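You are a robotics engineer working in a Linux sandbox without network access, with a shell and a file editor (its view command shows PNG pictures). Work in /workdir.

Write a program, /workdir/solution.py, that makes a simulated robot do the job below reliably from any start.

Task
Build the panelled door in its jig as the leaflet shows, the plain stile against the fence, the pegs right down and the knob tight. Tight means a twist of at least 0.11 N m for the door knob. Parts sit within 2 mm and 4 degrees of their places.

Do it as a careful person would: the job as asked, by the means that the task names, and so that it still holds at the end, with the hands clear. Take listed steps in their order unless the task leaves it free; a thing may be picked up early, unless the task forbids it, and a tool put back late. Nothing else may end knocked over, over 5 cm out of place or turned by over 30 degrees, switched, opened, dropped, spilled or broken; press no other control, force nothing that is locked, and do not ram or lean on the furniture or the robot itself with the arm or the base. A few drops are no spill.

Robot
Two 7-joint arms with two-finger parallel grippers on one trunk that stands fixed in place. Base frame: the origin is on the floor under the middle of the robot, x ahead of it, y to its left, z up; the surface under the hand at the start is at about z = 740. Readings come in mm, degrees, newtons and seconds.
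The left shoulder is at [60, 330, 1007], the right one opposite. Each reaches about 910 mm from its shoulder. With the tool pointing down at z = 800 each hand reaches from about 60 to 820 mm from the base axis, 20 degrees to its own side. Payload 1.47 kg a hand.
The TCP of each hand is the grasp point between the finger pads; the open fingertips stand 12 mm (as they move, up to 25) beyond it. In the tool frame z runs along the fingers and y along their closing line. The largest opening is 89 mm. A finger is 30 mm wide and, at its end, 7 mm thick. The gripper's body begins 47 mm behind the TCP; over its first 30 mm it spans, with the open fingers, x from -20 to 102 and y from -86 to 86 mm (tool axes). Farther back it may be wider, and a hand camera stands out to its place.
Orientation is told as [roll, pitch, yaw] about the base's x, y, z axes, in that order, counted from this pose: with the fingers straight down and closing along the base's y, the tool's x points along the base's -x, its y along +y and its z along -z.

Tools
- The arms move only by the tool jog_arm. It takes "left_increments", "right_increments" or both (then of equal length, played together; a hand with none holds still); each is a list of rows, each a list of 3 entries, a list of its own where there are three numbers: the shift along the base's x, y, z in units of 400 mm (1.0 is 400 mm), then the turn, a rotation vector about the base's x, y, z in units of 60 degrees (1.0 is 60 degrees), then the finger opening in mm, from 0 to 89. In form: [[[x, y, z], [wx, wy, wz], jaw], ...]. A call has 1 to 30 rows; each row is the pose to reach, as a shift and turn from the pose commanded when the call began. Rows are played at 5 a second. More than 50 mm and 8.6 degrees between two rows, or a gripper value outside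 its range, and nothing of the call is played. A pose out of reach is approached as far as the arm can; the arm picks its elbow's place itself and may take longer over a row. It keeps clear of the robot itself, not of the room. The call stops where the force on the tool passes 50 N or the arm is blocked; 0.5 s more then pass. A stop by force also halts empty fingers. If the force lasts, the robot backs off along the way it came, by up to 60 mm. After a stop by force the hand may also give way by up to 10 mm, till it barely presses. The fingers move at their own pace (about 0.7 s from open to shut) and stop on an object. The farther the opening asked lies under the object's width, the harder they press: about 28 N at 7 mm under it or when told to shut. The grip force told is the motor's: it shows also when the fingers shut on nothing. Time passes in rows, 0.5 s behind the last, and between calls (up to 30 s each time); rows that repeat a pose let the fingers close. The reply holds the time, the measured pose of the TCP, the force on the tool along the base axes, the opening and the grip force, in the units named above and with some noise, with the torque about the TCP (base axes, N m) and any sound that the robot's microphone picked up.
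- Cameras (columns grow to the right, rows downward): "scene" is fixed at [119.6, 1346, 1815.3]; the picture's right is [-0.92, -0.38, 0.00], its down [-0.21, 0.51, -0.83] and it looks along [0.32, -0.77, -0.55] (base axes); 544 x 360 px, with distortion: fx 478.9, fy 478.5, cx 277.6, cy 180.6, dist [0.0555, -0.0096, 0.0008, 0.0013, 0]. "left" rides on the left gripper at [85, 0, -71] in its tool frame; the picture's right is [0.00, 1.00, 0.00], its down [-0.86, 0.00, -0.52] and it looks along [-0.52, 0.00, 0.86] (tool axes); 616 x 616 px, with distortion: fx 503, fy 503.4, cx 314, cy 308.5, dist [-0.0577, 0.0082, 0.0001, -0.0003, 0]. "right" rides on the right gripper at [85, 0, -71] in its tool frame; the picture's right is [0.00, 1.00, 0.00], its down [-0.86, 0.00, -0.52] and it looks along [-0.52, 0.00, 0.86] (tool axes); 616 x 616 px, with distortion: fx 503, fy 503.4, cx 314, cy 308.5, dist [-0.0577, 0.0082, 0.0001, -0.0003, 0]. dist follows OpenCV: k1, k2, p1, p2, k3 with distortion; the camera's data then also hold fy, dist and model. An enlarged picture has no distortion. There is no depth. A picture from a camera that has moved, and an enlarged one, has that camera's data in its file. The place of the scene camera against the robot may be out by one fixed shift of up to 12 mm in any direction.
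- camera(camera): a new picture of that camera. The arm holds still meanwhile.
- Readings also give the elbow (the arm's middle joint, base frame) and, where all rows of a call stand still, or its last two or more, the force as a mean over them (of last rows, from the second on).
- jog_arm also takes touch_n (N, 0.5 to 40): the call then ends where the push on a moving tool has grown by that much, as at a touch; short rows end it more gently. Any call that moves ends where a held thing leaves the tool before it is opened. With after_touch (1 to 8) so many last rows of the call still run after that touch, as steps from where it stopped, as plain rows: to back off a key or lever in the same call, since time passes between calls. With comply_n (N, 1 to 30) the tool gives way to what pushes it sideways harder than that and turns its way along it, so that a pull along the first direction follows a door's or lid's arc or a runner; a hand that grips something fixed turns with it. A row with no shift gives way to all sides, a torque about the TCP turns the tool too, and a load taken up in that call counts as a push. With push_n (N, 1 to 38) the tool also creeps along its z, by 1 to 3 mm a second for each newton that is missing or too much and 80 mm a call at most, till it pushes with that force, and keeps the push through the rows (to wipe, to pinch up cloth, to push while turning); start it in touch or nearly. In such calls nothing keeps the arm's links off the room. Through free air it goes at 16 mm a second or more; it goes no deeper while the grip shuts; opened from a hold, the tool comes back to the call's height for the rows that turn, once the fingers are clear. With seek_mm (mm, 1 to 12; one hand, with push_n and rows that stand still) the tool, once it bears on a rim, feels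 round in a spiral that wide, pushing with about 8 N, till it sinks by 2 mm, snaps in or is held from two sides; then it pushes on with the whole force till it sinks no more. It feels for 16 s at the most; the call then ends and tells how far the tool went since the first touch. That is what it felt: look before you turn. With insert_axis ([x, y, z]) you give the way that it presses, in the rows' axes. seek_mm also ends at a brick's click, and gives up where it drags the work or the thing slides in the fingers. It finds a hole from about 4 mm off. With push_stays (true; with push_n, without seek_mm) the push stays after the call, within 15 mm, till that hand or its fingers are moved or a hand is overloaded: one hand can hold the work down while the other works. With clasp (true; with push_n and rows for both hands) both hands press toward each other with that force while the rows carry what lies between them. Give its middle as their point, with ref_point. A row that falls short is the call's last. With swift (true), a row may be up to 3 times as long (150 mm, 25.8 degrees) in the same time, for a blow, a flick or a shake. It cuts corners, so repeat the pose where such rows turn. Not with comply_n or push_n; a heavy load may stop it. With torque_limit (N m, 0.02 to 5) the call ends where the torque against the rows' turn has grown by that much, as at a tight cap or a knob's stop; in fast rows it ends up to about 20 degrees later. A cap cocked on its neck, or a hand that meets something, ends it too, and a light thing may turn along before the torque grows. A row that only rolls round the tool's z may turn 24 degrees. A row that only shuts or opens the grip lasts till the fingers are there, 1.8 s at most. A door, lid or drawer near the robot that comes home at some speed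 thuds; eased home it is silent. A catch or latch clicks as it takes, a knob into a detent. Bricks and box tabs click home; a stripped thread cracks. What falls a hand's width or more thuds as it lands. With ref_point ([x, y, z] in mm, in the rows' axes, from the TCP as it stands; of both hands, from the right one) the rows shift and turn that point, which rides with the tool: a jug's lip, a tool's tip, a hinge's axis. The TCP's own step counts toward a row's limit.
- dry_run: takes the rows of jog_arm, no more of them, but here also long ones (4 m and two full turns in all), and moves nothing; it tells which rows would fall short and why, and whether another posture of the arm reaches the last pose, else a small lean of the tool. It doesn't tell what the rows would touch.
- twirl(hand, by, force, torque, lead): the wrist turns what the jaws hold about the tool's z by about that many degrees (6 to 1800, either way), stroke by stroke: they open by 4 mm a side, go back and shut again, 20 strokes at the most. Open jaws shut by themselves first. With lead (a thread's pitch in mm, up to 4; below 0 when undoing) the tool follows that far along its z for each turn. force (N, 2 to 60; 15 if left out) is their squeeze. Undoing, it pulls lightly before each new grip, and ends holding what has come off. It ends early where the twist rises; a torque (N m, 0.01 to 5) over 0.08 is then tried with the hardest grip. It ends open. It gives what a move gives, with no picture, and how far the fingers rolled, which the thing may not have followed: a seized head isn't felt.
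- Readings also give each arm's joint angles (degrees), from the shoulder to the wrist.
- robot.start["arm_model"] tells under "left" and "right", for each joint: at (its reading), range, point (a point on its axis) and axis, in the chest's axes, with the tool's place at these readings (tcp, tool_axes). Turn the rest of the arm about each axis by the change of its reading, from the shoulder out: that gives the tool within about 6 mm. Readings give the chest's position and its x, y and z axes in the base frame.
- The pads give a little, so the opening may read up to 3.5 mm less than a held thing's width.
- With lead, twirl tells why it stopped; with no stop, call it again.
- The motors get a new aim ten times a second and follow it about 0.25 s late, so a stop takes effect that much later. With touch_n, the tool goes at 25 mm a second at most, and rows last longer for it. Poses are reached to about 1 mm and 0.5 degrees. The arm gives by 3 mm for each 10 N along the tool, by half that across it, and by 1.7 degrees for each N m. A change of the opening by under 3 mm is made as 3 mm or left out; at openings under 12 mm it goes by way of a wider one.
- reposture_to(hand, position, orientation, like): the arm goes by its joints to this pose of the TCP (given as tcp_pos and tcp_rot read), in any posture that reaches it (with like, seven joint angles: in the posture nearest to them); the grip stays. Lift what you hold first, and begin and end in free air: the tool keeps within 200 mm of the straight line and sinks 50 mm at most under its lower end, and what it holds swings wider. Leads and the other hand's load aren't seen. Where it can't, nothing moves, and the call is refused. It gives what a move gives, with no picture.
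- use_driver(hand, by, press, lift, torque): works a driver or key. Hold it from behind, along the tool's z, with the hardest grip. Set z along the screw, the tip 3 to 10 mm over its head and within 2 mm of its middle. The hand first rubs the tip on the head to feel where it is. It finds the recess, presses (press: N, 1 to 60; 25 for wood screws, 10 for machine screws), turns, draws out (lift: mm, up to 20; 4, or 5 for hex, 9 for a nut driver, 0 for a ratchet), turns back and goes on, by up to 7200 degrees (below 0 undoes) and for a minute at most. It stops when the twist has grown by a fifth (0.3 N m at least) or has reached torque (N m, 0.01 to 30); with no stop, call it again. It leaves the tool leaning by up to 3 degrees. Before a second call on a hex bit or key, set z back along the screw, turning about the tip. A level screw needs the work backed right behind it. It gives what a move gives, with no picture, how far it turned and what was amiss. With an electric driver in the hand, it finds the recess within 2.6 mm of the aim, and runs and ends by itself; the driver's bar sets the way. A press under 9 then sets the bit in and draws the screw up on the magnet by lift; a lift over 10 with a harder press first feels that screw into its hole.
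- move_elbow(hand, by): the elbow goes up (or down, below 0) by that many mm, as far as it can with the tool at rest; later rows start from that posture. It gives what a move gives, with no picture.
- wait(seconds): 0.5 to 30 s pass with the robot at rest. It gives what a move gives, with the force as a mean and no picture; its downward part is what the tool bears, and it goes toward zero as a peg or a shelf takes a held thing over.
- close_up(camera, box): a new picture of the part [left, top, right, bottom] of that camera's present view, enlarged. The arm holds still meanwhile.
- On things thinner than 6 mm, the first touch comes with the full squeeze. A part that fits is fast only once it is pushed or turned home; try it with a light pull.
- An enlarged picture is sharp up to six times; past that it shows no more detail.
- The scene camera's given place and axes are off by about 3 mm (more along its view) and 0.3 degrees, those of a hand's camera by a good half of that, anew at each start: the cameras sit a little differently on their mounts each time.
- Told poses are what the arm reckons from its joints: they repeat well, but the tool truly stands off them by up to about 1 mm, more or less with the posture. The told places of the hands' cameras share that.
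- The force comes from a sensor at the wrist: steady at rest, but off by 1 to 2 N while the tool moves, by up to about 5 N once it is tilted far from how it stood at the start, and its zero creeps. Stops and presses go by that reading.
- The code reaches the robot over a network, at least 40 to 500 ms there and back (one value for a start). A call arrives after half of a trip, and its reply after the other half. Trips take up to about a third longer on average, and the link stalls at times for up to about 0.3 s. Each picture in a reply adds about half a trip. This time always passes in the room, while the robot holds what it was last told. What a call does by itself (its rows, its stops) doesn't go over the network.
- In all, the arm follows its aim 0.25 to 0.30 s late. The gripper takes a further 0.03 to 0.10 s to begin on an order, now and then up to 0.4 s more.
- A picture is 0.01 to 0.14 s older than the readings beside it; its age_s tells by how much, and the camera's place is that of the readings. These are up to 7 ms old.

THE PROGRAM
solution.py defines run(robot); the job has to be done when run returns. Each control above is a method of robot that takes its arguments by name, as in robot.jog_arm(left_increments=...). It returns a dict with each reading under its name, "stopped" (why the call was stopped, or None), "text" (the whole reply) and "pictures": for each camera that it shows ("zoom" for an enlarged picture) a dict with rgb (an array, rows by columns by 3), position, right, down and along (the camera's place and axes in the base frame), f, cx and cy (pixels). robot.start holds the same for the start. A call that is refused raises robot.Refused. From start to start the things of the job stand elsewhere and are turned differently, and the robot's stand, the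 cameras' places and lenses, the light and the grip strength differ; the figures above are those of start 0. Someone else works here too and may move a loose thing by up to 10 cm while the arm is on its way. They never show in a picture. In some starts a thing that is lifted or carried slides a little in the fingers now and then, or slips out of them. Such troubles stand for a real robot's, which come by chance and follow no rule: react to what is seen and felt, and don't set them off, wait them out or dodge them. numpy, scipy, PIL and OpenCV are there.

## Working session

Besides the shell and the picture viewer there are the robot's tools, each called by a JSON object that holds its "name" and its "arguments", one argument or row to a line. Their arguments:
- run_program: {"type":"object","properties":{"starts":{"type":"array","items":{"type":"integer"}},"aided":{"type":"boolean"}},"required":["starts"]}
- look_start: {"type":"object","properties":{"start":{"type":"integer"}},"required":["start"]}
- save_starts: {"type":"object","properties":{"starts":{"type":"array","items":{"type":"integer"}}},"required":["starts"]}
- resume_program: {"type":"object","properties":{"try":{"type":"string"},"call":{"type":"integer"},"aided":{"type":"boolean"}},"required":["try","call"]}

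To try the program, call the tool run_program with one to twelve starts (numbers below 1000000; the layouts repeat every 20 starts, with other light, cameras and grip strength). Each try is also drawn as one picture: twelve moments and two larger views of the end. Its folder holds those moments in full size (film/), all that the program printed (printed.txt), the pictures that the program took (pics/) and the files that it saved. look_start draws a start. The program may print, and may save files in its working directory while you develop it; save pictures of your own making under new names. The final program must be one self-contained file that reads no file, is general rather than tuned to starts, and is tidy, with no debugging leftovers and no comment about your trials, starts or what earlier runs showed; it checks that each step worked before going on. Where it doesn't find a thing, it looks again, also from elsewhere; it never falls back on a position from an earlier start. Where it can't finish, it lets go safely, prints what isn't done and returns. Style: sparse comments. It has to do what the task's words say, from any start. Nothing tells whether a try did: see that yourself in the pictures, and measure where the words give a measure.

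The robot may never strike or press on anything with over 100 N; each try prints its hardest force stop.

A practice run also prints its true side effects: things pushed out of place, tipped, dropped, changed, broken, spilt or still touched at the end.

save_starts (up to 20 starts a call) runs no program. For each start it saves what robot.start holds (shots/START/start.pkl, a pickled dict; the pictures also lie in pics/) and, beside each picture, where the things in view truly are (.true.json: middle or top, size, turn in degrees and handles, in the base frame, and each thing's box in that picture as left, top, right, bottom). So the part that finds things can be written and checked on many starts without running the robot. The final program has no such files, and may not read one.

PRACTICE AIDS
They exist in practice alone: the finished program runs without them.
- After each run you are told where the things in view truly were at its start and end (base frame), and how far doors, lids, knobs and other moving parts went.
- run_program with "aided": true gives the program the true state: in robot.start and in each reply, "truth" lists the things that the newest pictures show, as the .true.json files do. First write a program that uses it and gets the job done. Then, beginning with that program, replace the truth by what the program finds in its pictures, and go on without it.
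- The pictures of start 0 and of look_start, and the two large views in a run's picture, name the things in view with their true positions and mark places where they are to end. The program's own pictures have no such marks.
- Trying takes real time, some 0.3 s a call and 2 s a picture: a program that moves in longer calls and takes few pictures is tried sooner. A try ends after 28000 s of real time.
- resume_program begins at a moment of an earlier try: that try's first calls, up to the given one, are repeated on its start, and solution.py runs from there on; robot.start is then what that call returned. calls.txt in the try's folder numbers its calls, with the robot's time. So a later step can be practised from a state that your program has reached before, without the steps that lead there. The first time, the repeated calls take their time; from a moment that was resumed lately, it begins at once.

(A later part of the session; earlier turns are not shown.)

View /workdir/tmp/sheet0.png

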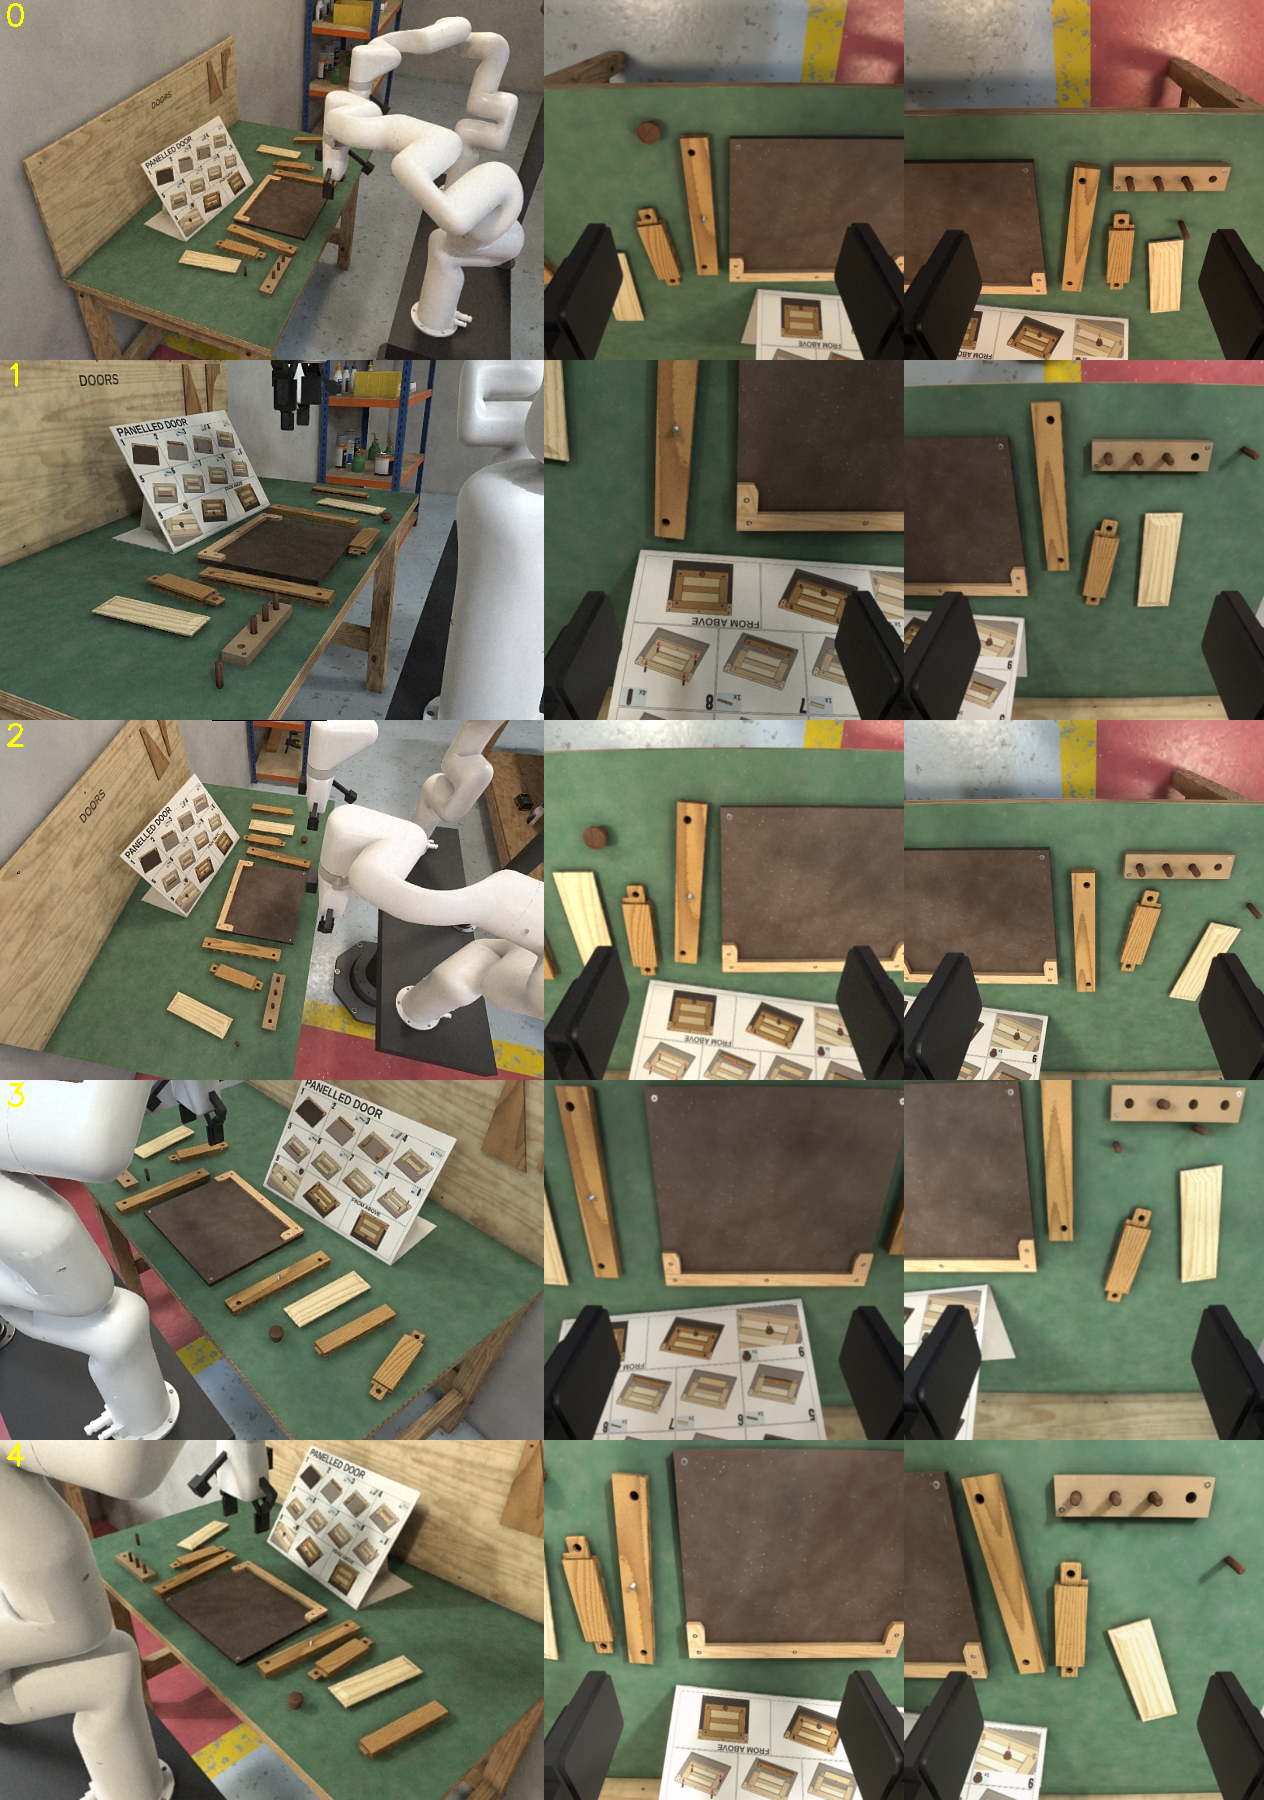

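View /workdir/tmp/sheet1.png

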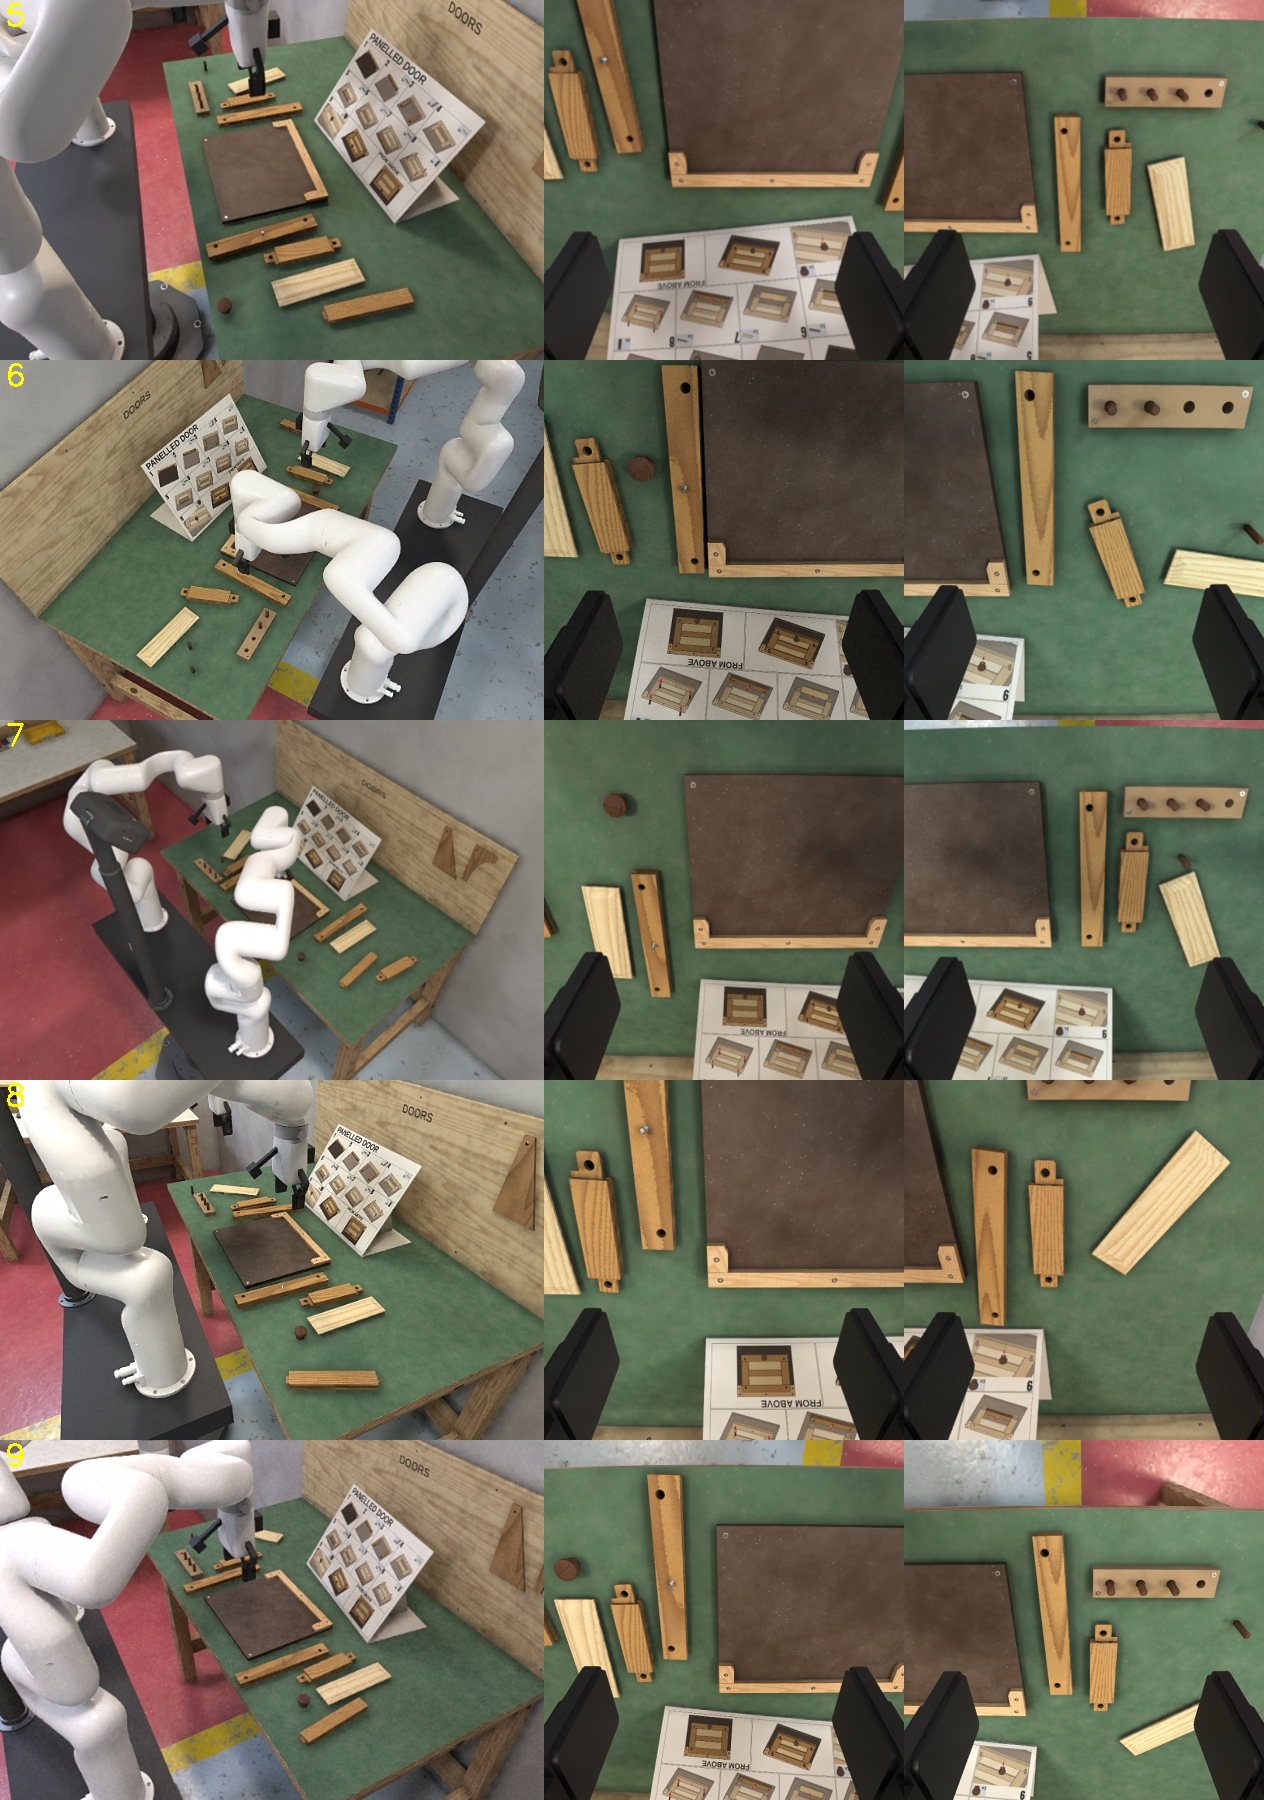

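View /workdir/tmp/sheet2.png

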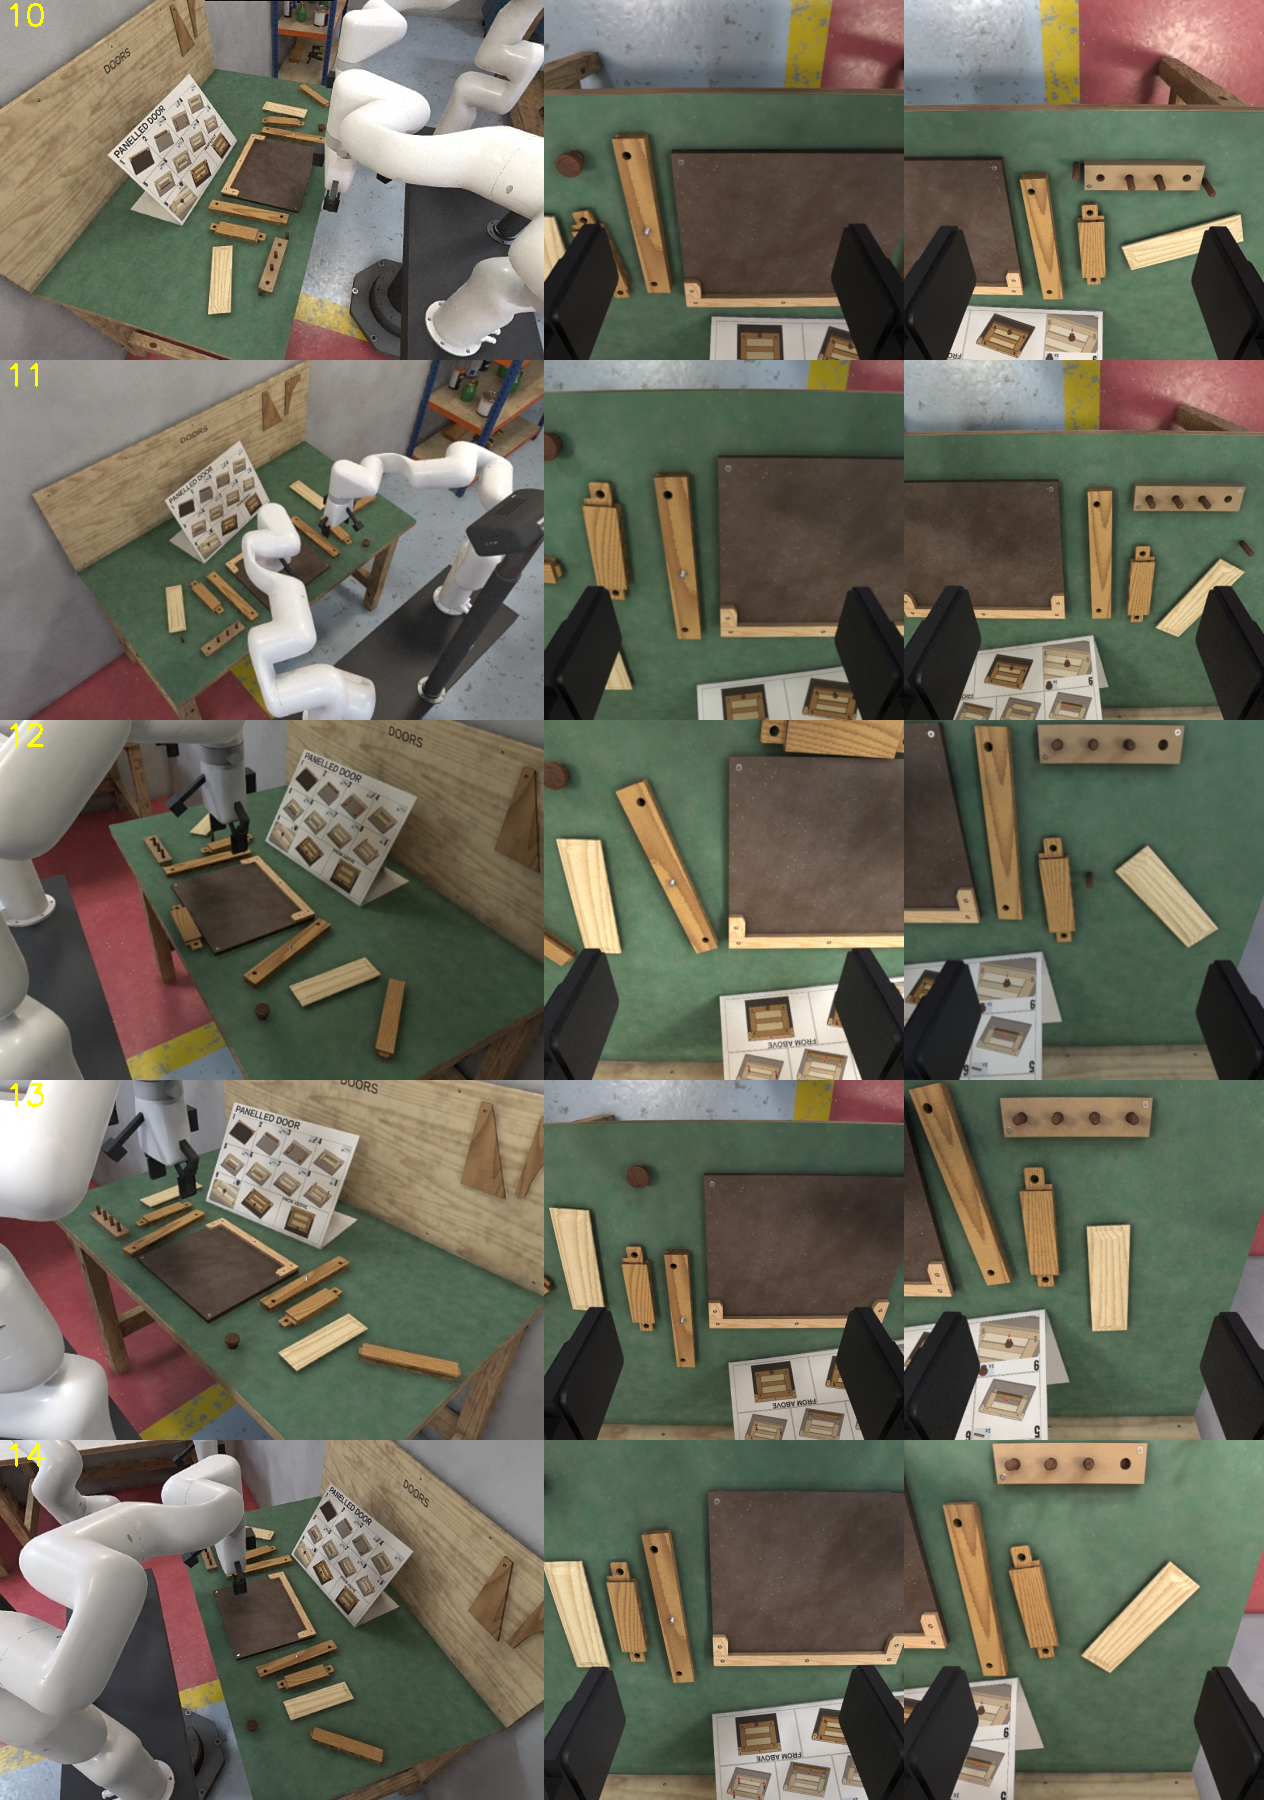

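View /workdir/tmp/sheet3.png

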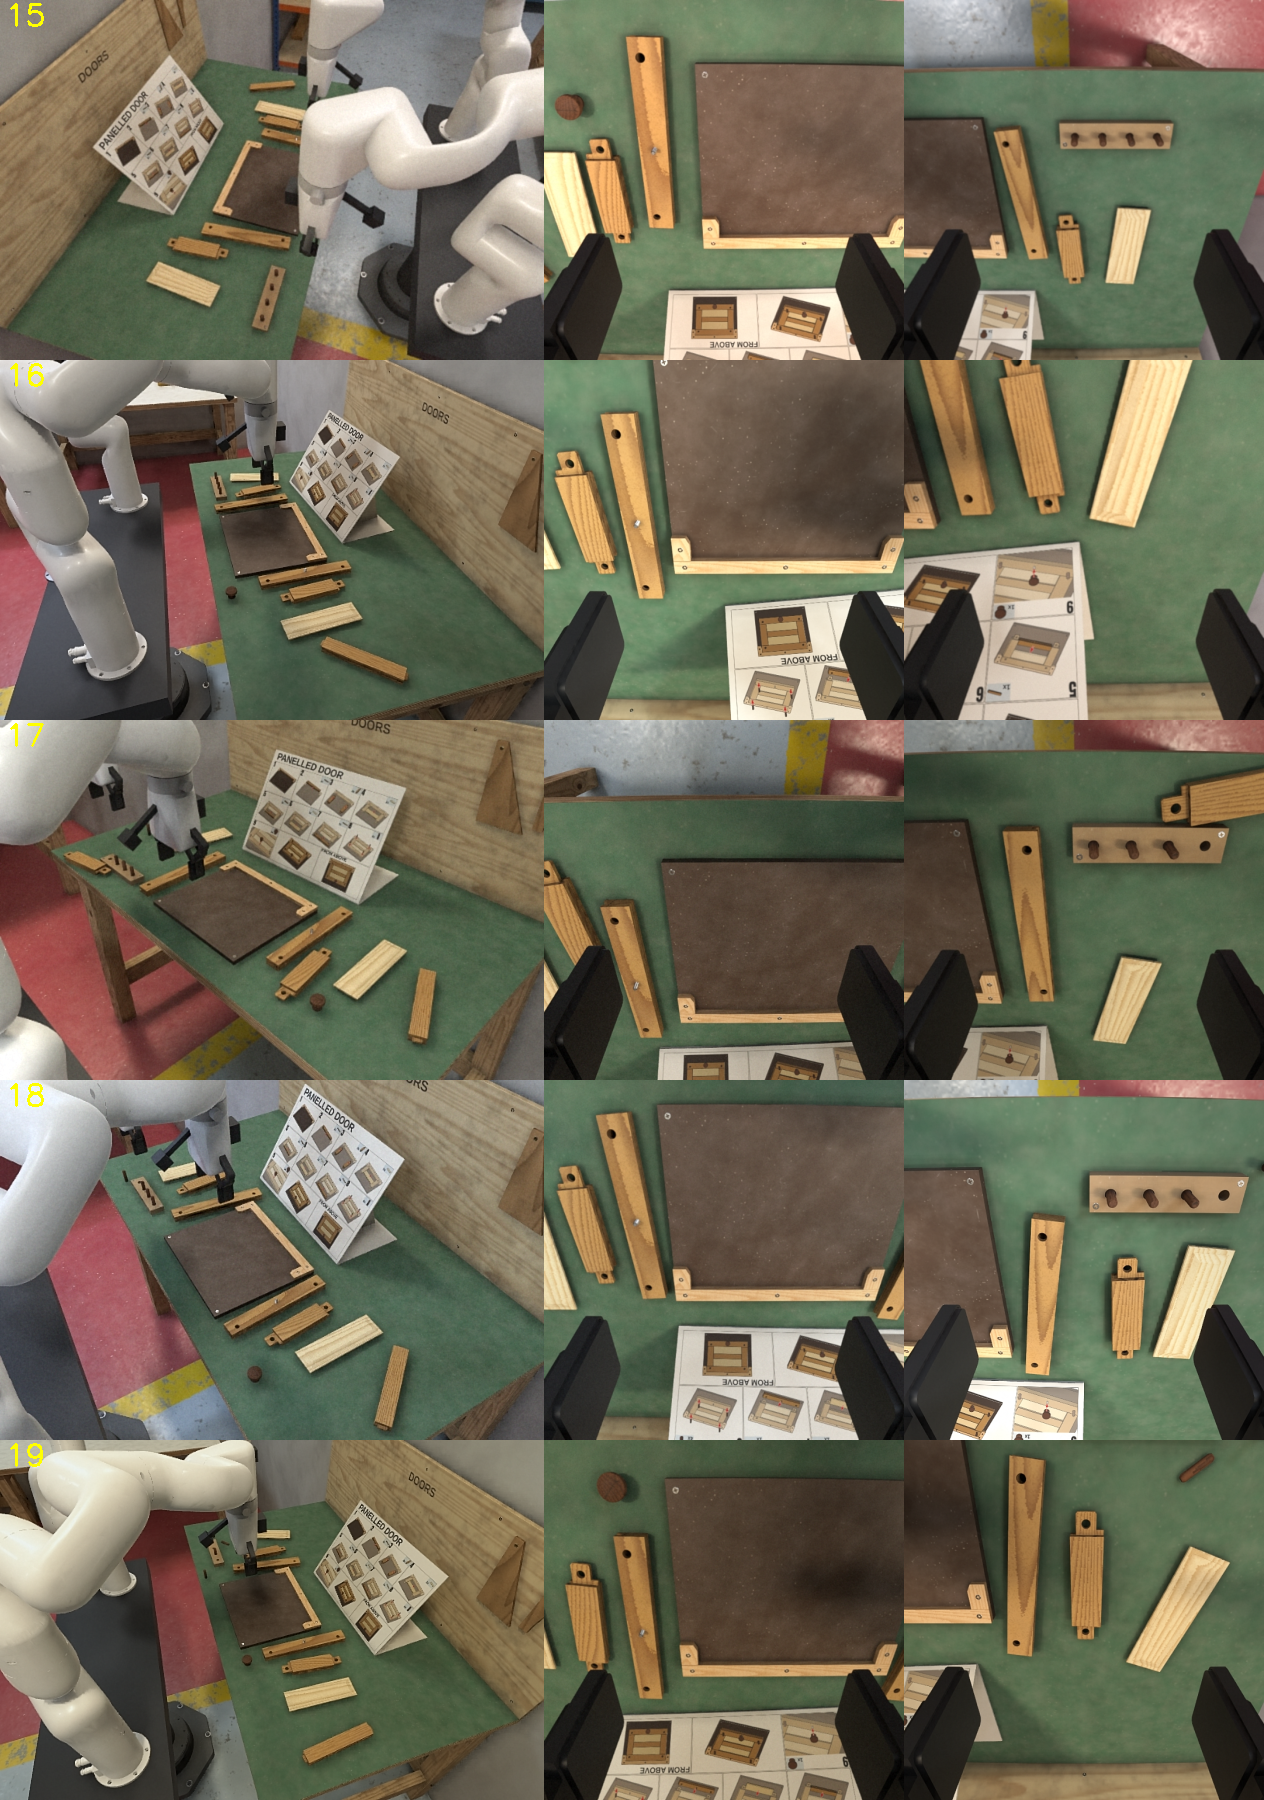

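```bash
cd /workdir; cat > dev/base0.py <<'E'
import numpy as np, cv2, pickle, json
from scipy.spatial.transform import Rotation as Rot
R0=np.diag([-1.,1,-1])
def rpy(r,p,y): return Rot.from_euler('xyz',[r,p,y],degrees=True).as_matrix()
class Arm:
    def __init__(s,robot,side):
        s.r=robot; s.side=side; s.take(robot.start); s.sync(); s.jaw=s.gap
    def take(s,rep):
        s.rep=rep
        s.pos=np.array(rep[s.side+'_tcp_pos'],float); s.rot=rpy(*rep[s.side+'_tcp_rot'])
        s.gap=rep[s.side+'_finger_gap']; s.F=np.array(rep[s.side+'_contact_force']); s.M=np.array(rep[s.side+'_moment'])
    def sync(s): s.cp=s.pos.copy(); s.cR=s.rot.copy()
    def go(s,p=None,R=None,jaw=None,step=40,astep=8,hold=0,quiet=False,**kw):
        p=s.cp if p is None else np.array(p,float); R=s.cR if R is None else R
        if jaw is not None: s.jaw=jaw
        d=p-s.cp; w=Rot.from_matrix(R@s.cR.T).as_rotvec(degrees=True)
        n=max(1,int(np.ceil(max(np.linalg.norm(d)/step,np.linalg.norm(w)/astep))))
        fr=[(i+1)/n for i in range(n)]+[1]*hold
        f0=0; p0=s.cp.copy(); Rs=s.cR.copy()
        while fr:
            ch,fr=fr[:30],fr[30:]
            rows=[[list(d*(f-f0)/400),list(w*(f-f0)/60),float(s.jaw)] for f in ch]
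            rep=s.r.jog_arm(**{s.side+'_increments':rows},**kw); s.take(rep); f0=ch[-1]
            s.cp=p0+d*f0; s.cR=Rot.from_rotvec(w*f0,degrees=True).as_matrix()@Rs
            if rep['stopped']: s.sync(); break
        if not quiet: print(s.side,'->',p.round(1),'at',s.pos,rep[s.side+'_tcp_rot'],'F',s.F,'M',s.M,'gap',s.gap,rep[s.side+'_gripper_force'],'stop',rep['stopped'],'t',rep['t'])
        return rep
E
cat dev/base0.py - > solution.py <<'E'
def run(robot):
    R=Arm(robot,'right'); L=Arm(robot,'left')
    rep=R.go([500,-170,1000],rpy(0,-15,0))
    print(rep['text']); print(rep.keys(), rep['pictures'].keys())
    rep=robot.camera(camera='right'); print(rep['text']); print(rep.keys())
    for box in ([100,200,320,420],[300,200,520,420],[100,380,320,600],[300,380,520,600]):
        rep=robot.close_up(camera='right',box=box); print({k:(v if k!='rgb' else v.shape) for k,v in rep['pictures']['zoom'].items()})
    rep=R.go([520,-170,1000],rpy(0,-28,0))
    rep=robot.camera(camera='right')
    rep=robot.dry_run(right_increments=[[[0,0,-0.5],[0,0,1.5],89]]); print(rep['text']); print(rep.keys())
E
```

```text
(no output)
```

{"name": "run_program", "arguments": {
  "starts": [1],
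  "aided": true
}}

```text
start 1: the program ran to its end; ended at 4 s after 9 calls; force stops 0; side effects: none; picture: runs/003_start1/film.png
truly, at the start (base frame, mm): plain stile middle [441.0, 111.0, 749.0], turned -179.0 degrees; knob stile middle [508.0, -320.0, 755.0], turned -8.0 degrees; muntin middle [513.0, -574.0, 749.0], turned -6.0 degrees; door rail middle [568.0, 183.0, 749.0], turned -99.0 degrees; door panel middle [565.0, 282.0, 748.0], turned 1.0 degrees; door rail middle [333.0, -197.0, 749.0], turned 180.0 degrees; door panel middle [442.0, -454.0, 748.0], turned -10.0 degrees; walnut peg middle [372.0, 383.0, 760.0], turned -36.0 degrees; walnut peg middle [380.0, 270.0, 764.0], turned -90.0 degrees; walnut peg middle [380.0, 230.0, 764.0], turned -90.0 degrees; walnut peg middle [380.0, 190.0, 764.0], turned -90.0 degrees; door knob middle [320.0, -369.0, 754.0], turned 135.0 degrees; leaflet middle [776.0, -180.0, 873.0], turned -95.0 degrees
truly, at the end (base frame, mm): plain stile middle [441.0, 111.0, 749.0], turned -179.0 degrees; knob stile middle [508.0, -320.0, 755.0], turned -8.0 degrees; muntin middle [513.0, -574.0, 749.0], turned -6.0 degrees; door rail middle [568.0, 183.0, 749.0], turned -99.0 degrees; door panel middle [565.0, 282.0, 748.0], turned 1.0 degrees; door rail middle [333.0, -197.0, 749.0], turned 180.0 degrees; door panel middle [442.0, -454.0, 748.0], turned -10.0 degrees; walnut peg middle [372.0, 383.0, 760.0], turned -36.0 degrees; walnut peg middle [380.0, 270.0, 764.0], turned -90.0 degrees; walnut peg middle [380.0, 230.0, 764.0], turned -90.0 degrees; walnut peg middle [380.0, 190.0, 764.0], turned -90.0 degrees; door knob middle [320.0, -369.0, 754.0], turned 135.0 degrees; leaflet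 middle [776.0, -180.0, 873.0], turned -95.0 degrees
t angles: [53.1, -28.3, -17.7, 122.1, -8.3, 85.1, -141.9]
left_elbow: [15.9, 414.9, 1289.1]
right_tcp_pos: [499.9, -170.0, 1000.5]
right_tcp_rot: [-0.1, -14.9, -0.1]
right_contact_force: [0.4, -0.1, 0.4]
right_moment: [0.02, 0.06, 0.01]
right_finger_gap: 88.8
right_gripper_force: 0.0
right_joint angles: [-90.4, 24.3, 120.1, 125.9, -34.1, 57.6, -133.9]
right_elbow: [105.0, -427.0, 1285.0]
right joints allow a turn about the tool's z of: [320.0, -60.0]
chest position: [0.1, 0.1, 1007.0]
chest axes: [[1.0, -0.0001, 0.0], [0.0001, 1.0, 0.0], [0.0, 0.0, 1.0]]
dict_keys(['stopped', 'text', 't', 'left_tcp_pos', 'left_tcp_rot', 'left_contact_force', 'left_moment', 'left_finger_gap', 'left_gripper_force', 'left_joint angles', 'left_elbow', 'right_tcp_pos', 'right_tcp_rot', 'right_contact_force', 'right_moment', 'right_finger_gap', 'right_gripper_force', 'right_joint angles', 'right_elbow', "right joints allow a turn about the tool's z of", 'chest position', 'chest axes', 'truth', 'pictures']) dict_keys([])
taken
dict_keys(['stopped', 'text', 'taken', 'truth', 'pictures'])
{'position': array([ 399.6, -170. , 1046.1]), 'right': array([-0.0039,  1.    , -0.001 ]), 'down': array([0.694 , 0.0033, 0.7201]), 'along': array([ 0.7201,  0.0022, -0.694 ]), 'f': 1390.5, 'cx': 599.2, 'cy': 303.7, 'age_s': 0.029, 'rgb': (616, 616, 3)}
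{'position': array([ 399.6, -170.1, 1046.2]), 'right': array([-3.7e-03,  1.0e+00, -7.0e-04]), 'down': array([0.6943, 0.003 , 0.7197]), 'along': array([ 0.7197,  0.0023, -0.6943]), 'f': 1391.1, 'cx': 38.7, 'cy': 303.7, 'age_s': 0.025, 'rgb': (616, 616, 3)}
{'position': array([ 399.7, -170.1, 1046.2]), 'right': array([-3.7e-03,  1.0e+00, -6.0e-04]), 'down': array([0.6944, 0.003 , 0.7197]), 'along': array([ 0.7197,  0.0023, -0.6944]), 'f': 1356.9, 'cx': 596.7, 'cy': -193.0, 'age_s': 0.031, 'rgb': (616, 616, 3)}
{'position': array([ 399.7, -170.1, 1046.2]), 'right': array([-3.7e-03,  1.0e+00, -7.0e-04]), 'down': array([0.6944, 0.003 , 0.7197]), 'along': array([ 0.7197,  0.0023, -0.6944]), 'f': 1356.9, 'cx': 40.9, 'cy': -193.0, 'age_s': 0.037, 'rgb': (616, 616, 3)}
right -> [ 520. -170. 1000.] at [ 519.8 -169.6 1000.3] [-0.1, -27.8, 0.1] F [0.1 0.2 0.6] M [-0.01  0.05 -0.02] gap 88.8 0.1 stop None t 3.6
right hand would fall short: row 1 (row 1: joint 7 at its end (1 is at the shoulder); short by 71.0 mm and 33.0 degrees; another posture of the arm reaches the last pose)
dict_keys(['stopped', 'text', 'right hand would fall short', 'truth', 'pictures'])
```

```bash
cd /workdir; ls -R runs/003_start1; cat runs/003_start1/calls.txt; python3 -c "
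import cv2,glob,numpy as np
f=sorted(glob.glob('runs/003_start1/pics/*zoom*.png'));print(f)
I=[cv2.imread(x) for x in f]
m=np.vstack([np.hstack(I[:2]),np.hstack(I[2:4])])
cv2.imwrite('tmp/a.png',m[::-1,::-1])
"
```

```text
runs/003_start1:
calls.txt
film
film.png
pics
printed.txt
solution.py

runs/003_start1/film:
00_0s.png
01_0s.png
02_0s.png
03_0s.png
04_0s.png
05_0s.png
06_4s.png
07_4s.png
08_4s.png
09_4s.png
10_4s.png
11_4s.png

runs/003_start1/pics:
000_left.json
000_left.png
000_right.json
000_right.png
000_scene.json
000_scene.png
002_right.json
002_right.png
003_zoom.json
003_zoom.png
004_zoom.json
004_zoom.png
005_zoom.json
005_zoom.png
006_zoom.json
006_zoom.png
008_right.json
008_right.png
1 1.3 s jog_arm
2 1.5 s camera
3 1.7 s close_up
4 2.0 s close_up
5 2.2 s close_up
6 2.4 s close_up
7 3.6 s jog_arm
8 3.8 s camera
9 4.0 s dry_run
['runs/003_start1/pics/003_zoom.png', 'runs/003_start1/pics/004_zoom.png', 'runs/003_start1/pics/005_zoom.png', 'runs/003_start1/pics/006_zoom.png']
```

View /workdir/tmp/a.png

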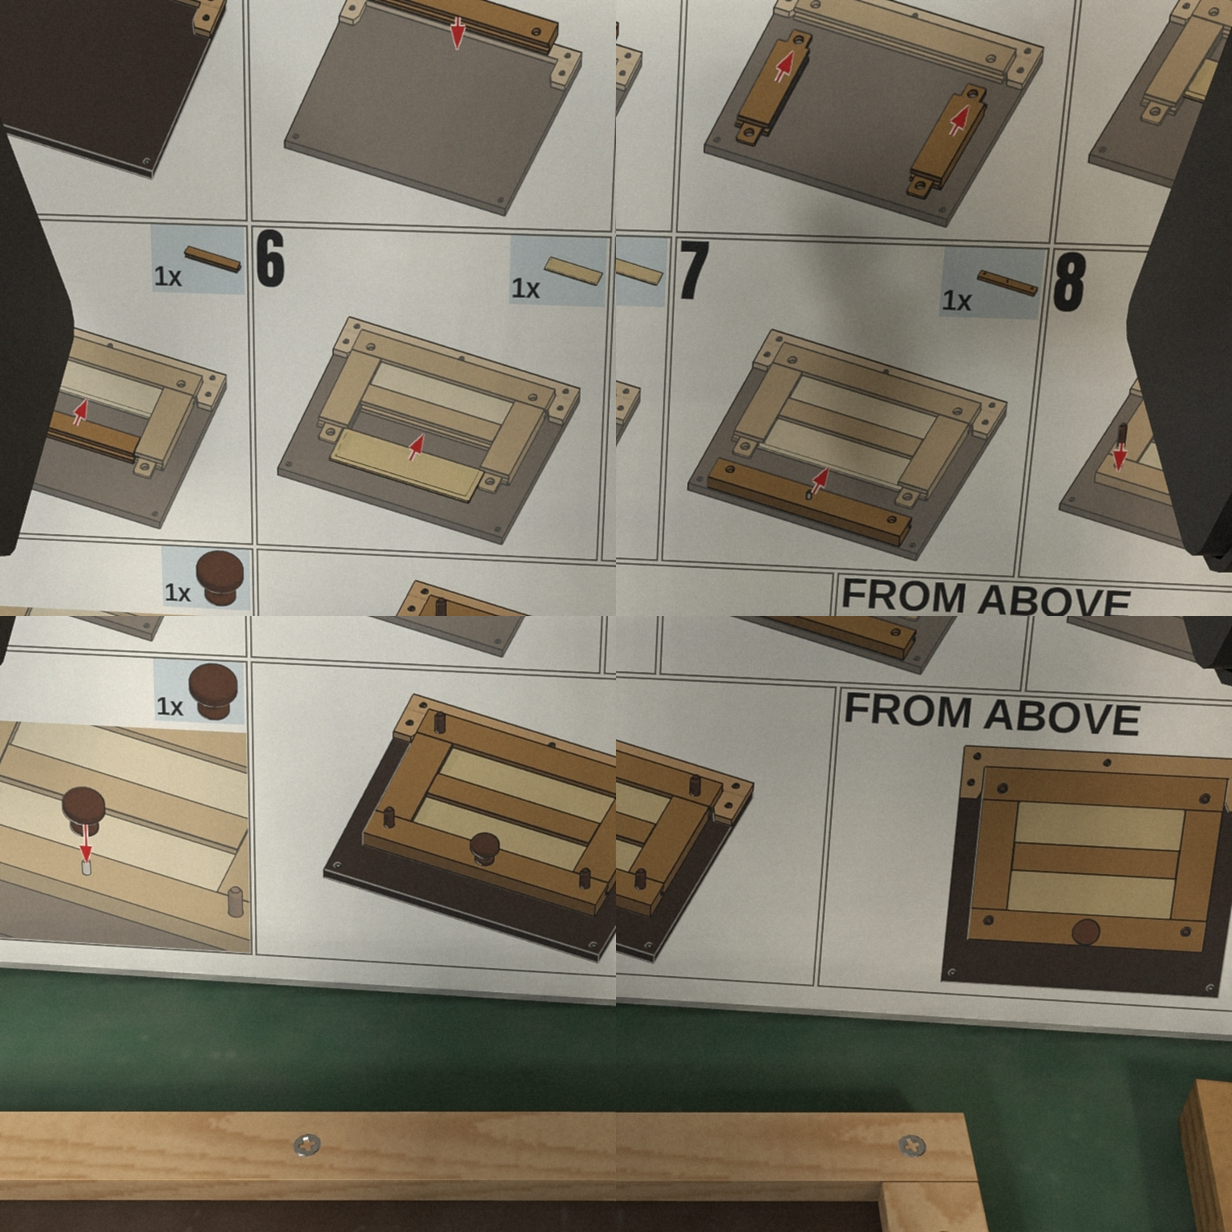

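```bash
cd /workdir; python3 -c "
import cv2
I=cv2.imread('runs/003_start1/pics/008_right.png')[::-1,::-1]
cv2.imwrite('tmp/a.png',cv2.resize(I,None,fx=1.8,fy=1.8,interpolation=cv2.INTER_CUBIC))
"
```

```text
(no output)
```

View /workdir/tmp/a.png

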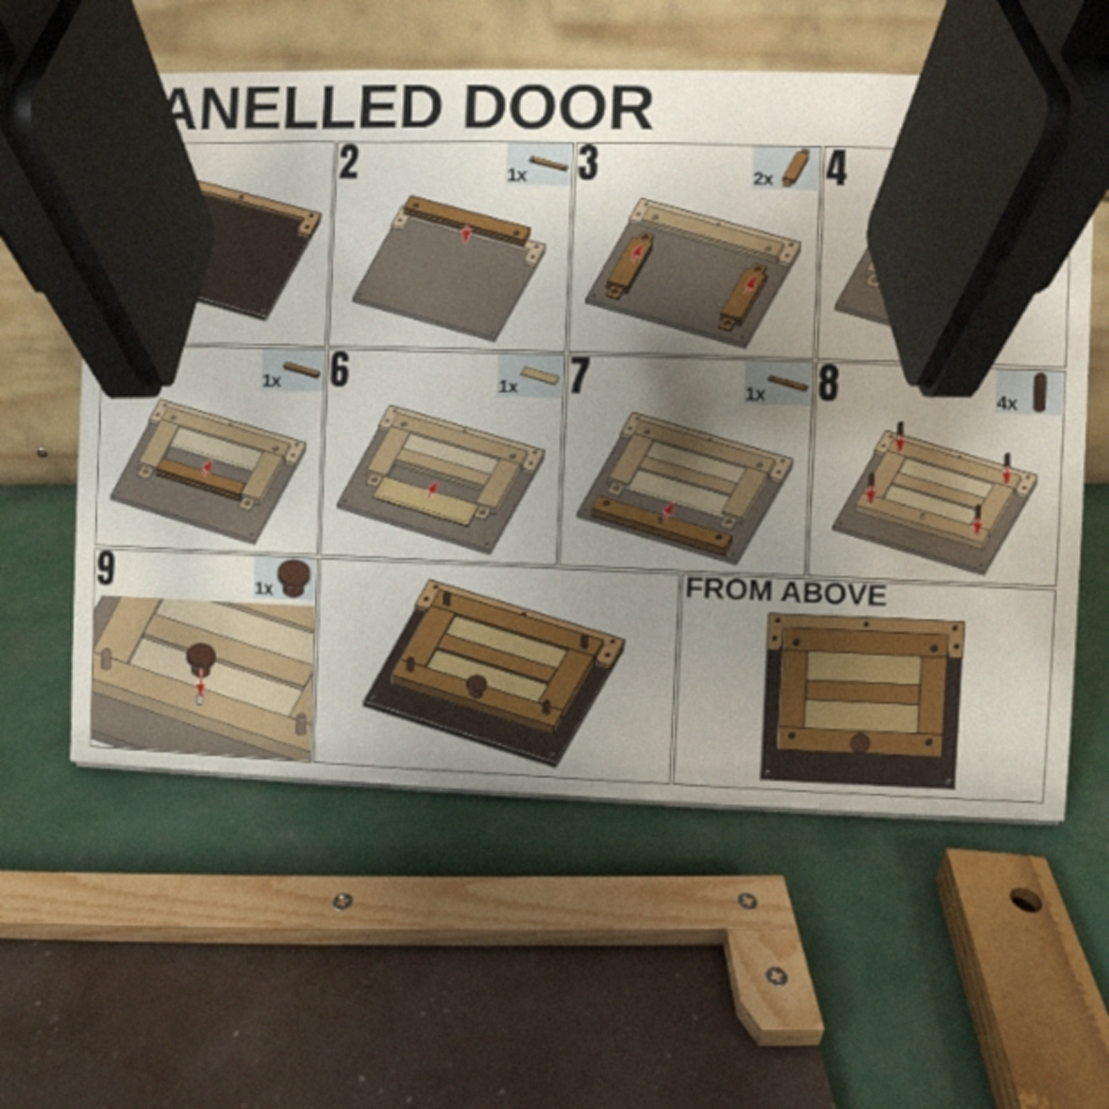

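View /workdir/runs/003_start1/film.png

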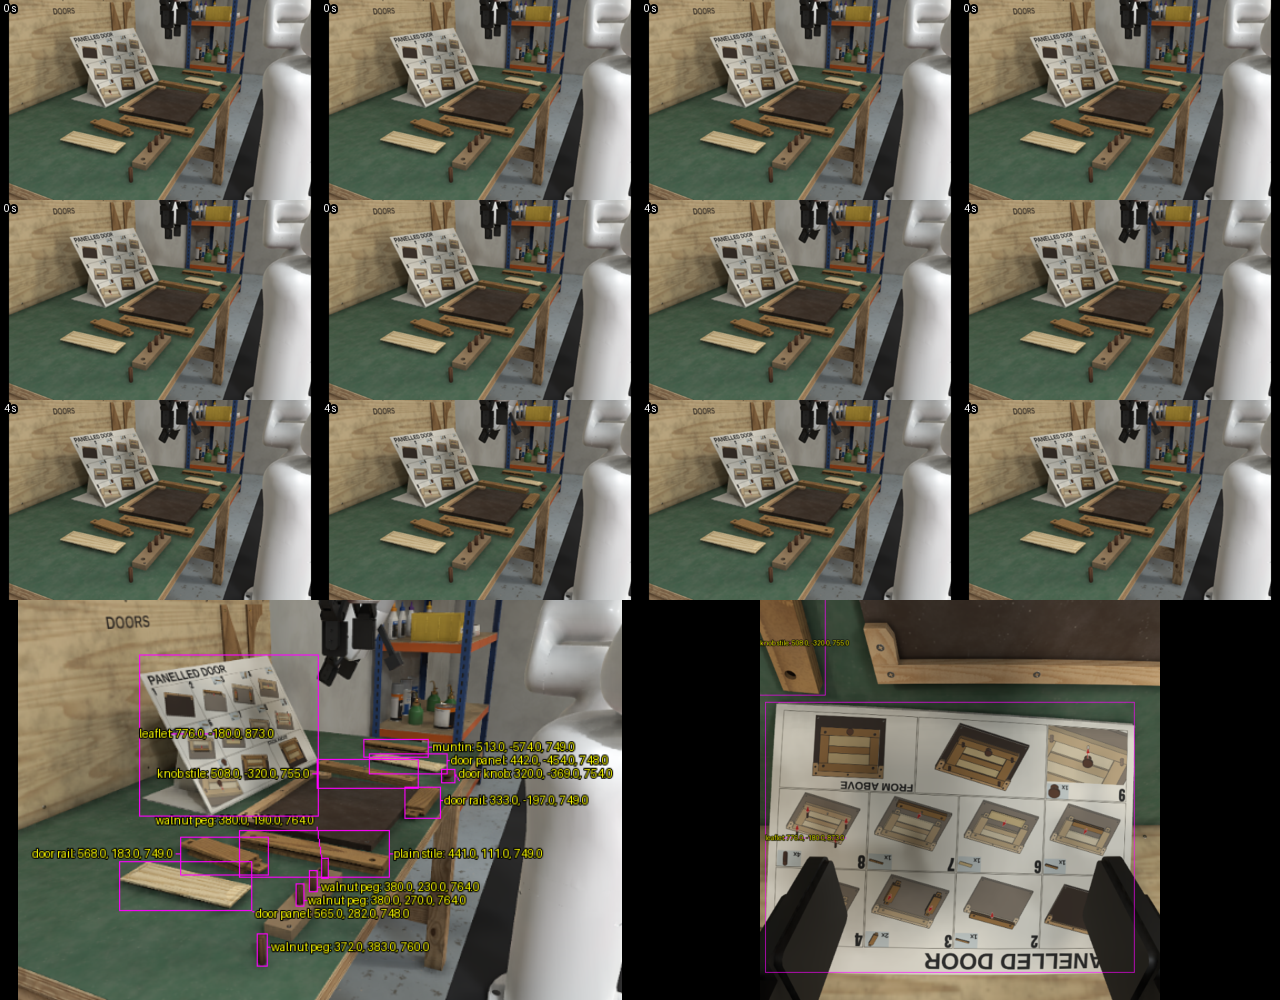

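```bash
cd /workdir; cat >> dev/base0.py <<'E'
CAM=np.array([85.,0,-71]); ALONG=np.array([-0.518,0,0.8554])
def proj(pic,P):
    d=np.atleast_2d(P)-pic['position']; z=d@pic['along']; x=d@pic['right']/z; y=d@pic['down']/z
    if 'dist' in pic:
        k=pic['dist']; r2=x*x+y*y; g=1+k[0]*r2+k[1]*r2*r2
        x,y=x*g+2*k[2]*x*y+k[3]*(r2+2*x*x),y*g+k[2]*(r2+2*y*y)+2*k[3]*x*y
    return np.c_[pic['f']*x+pic['cx'],pic.get('fy',pic['f'])*y+pic['cy']]
def lookat(a,T,yaw,elev,dist,zoom=None,up=True):
    R=rpy(0,elev-58.8,yaw); al=R@R0@ALONG
    p=np.array(T,float)-al*dist-R@R0@CAM
    if up:
        a.go([a.cp[0],a.cp[1],max(a.cp[2],930)],quiet=True); a.go([p[0],p[1],max(p[2],930)],R,quiet=True)
    a.go(p,R)
    pic=a.r.camera(camera=a.side)['pictures'][a.side]
    for P,h in zoom or []:
        u,v=proj(pic,np.array(P,float))[0]
        a.r.close_up(camera=a.side,box=[int(max(0,u-h)),int(max(0,v-h)),int(min(616,u+h)),int(min(616,v+h))])
    return pic
E
cat dev/base0.py - > solution.py <<'E'
def run(robot):
    R=Arm(robot,'right'); L=Arm(robot,'left')
    L.go([400,500,1030],rpy(0,0,60))
    lookat(R,[393,-207,749],-90,28,230,[([393,-207,755],60),([490,-207,749],70),([296,-207,749],70)])
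    lookat(R,[450,-280,749],0,28,230,[([430,-280,749],70),([410,-355,749],80)])
    lookat(R,[368,-501,749],-90,28,230,[([290,-465,749],70),([365,-365,754],70)])
    lookat(R,[368,-501,749],0,28,230,[([290,-465,749],70),([365,-365,754],70)])
    lookat(R,[430,-240,749],-270,28,230,[([430,-280,749],70),([296,-207,749],70),([365,-365,754],70)])
    R.go([400,-400,1030],rpy(0,0,-180))
    lookat(L,[528,200,749],90,28,230,[([430,214,749],70),([630,186,749],70),([430,278,749],70)])
    lookat(L,[313,454,760],90,28,200,[([313,454,760],70),([330,400,760],70),([400,468,748],70)])
    lookat(L,[430,278,749],0,28,220,[([420,278,749],70),([400,218,749],70)])
E
```

```text
(no output)
```

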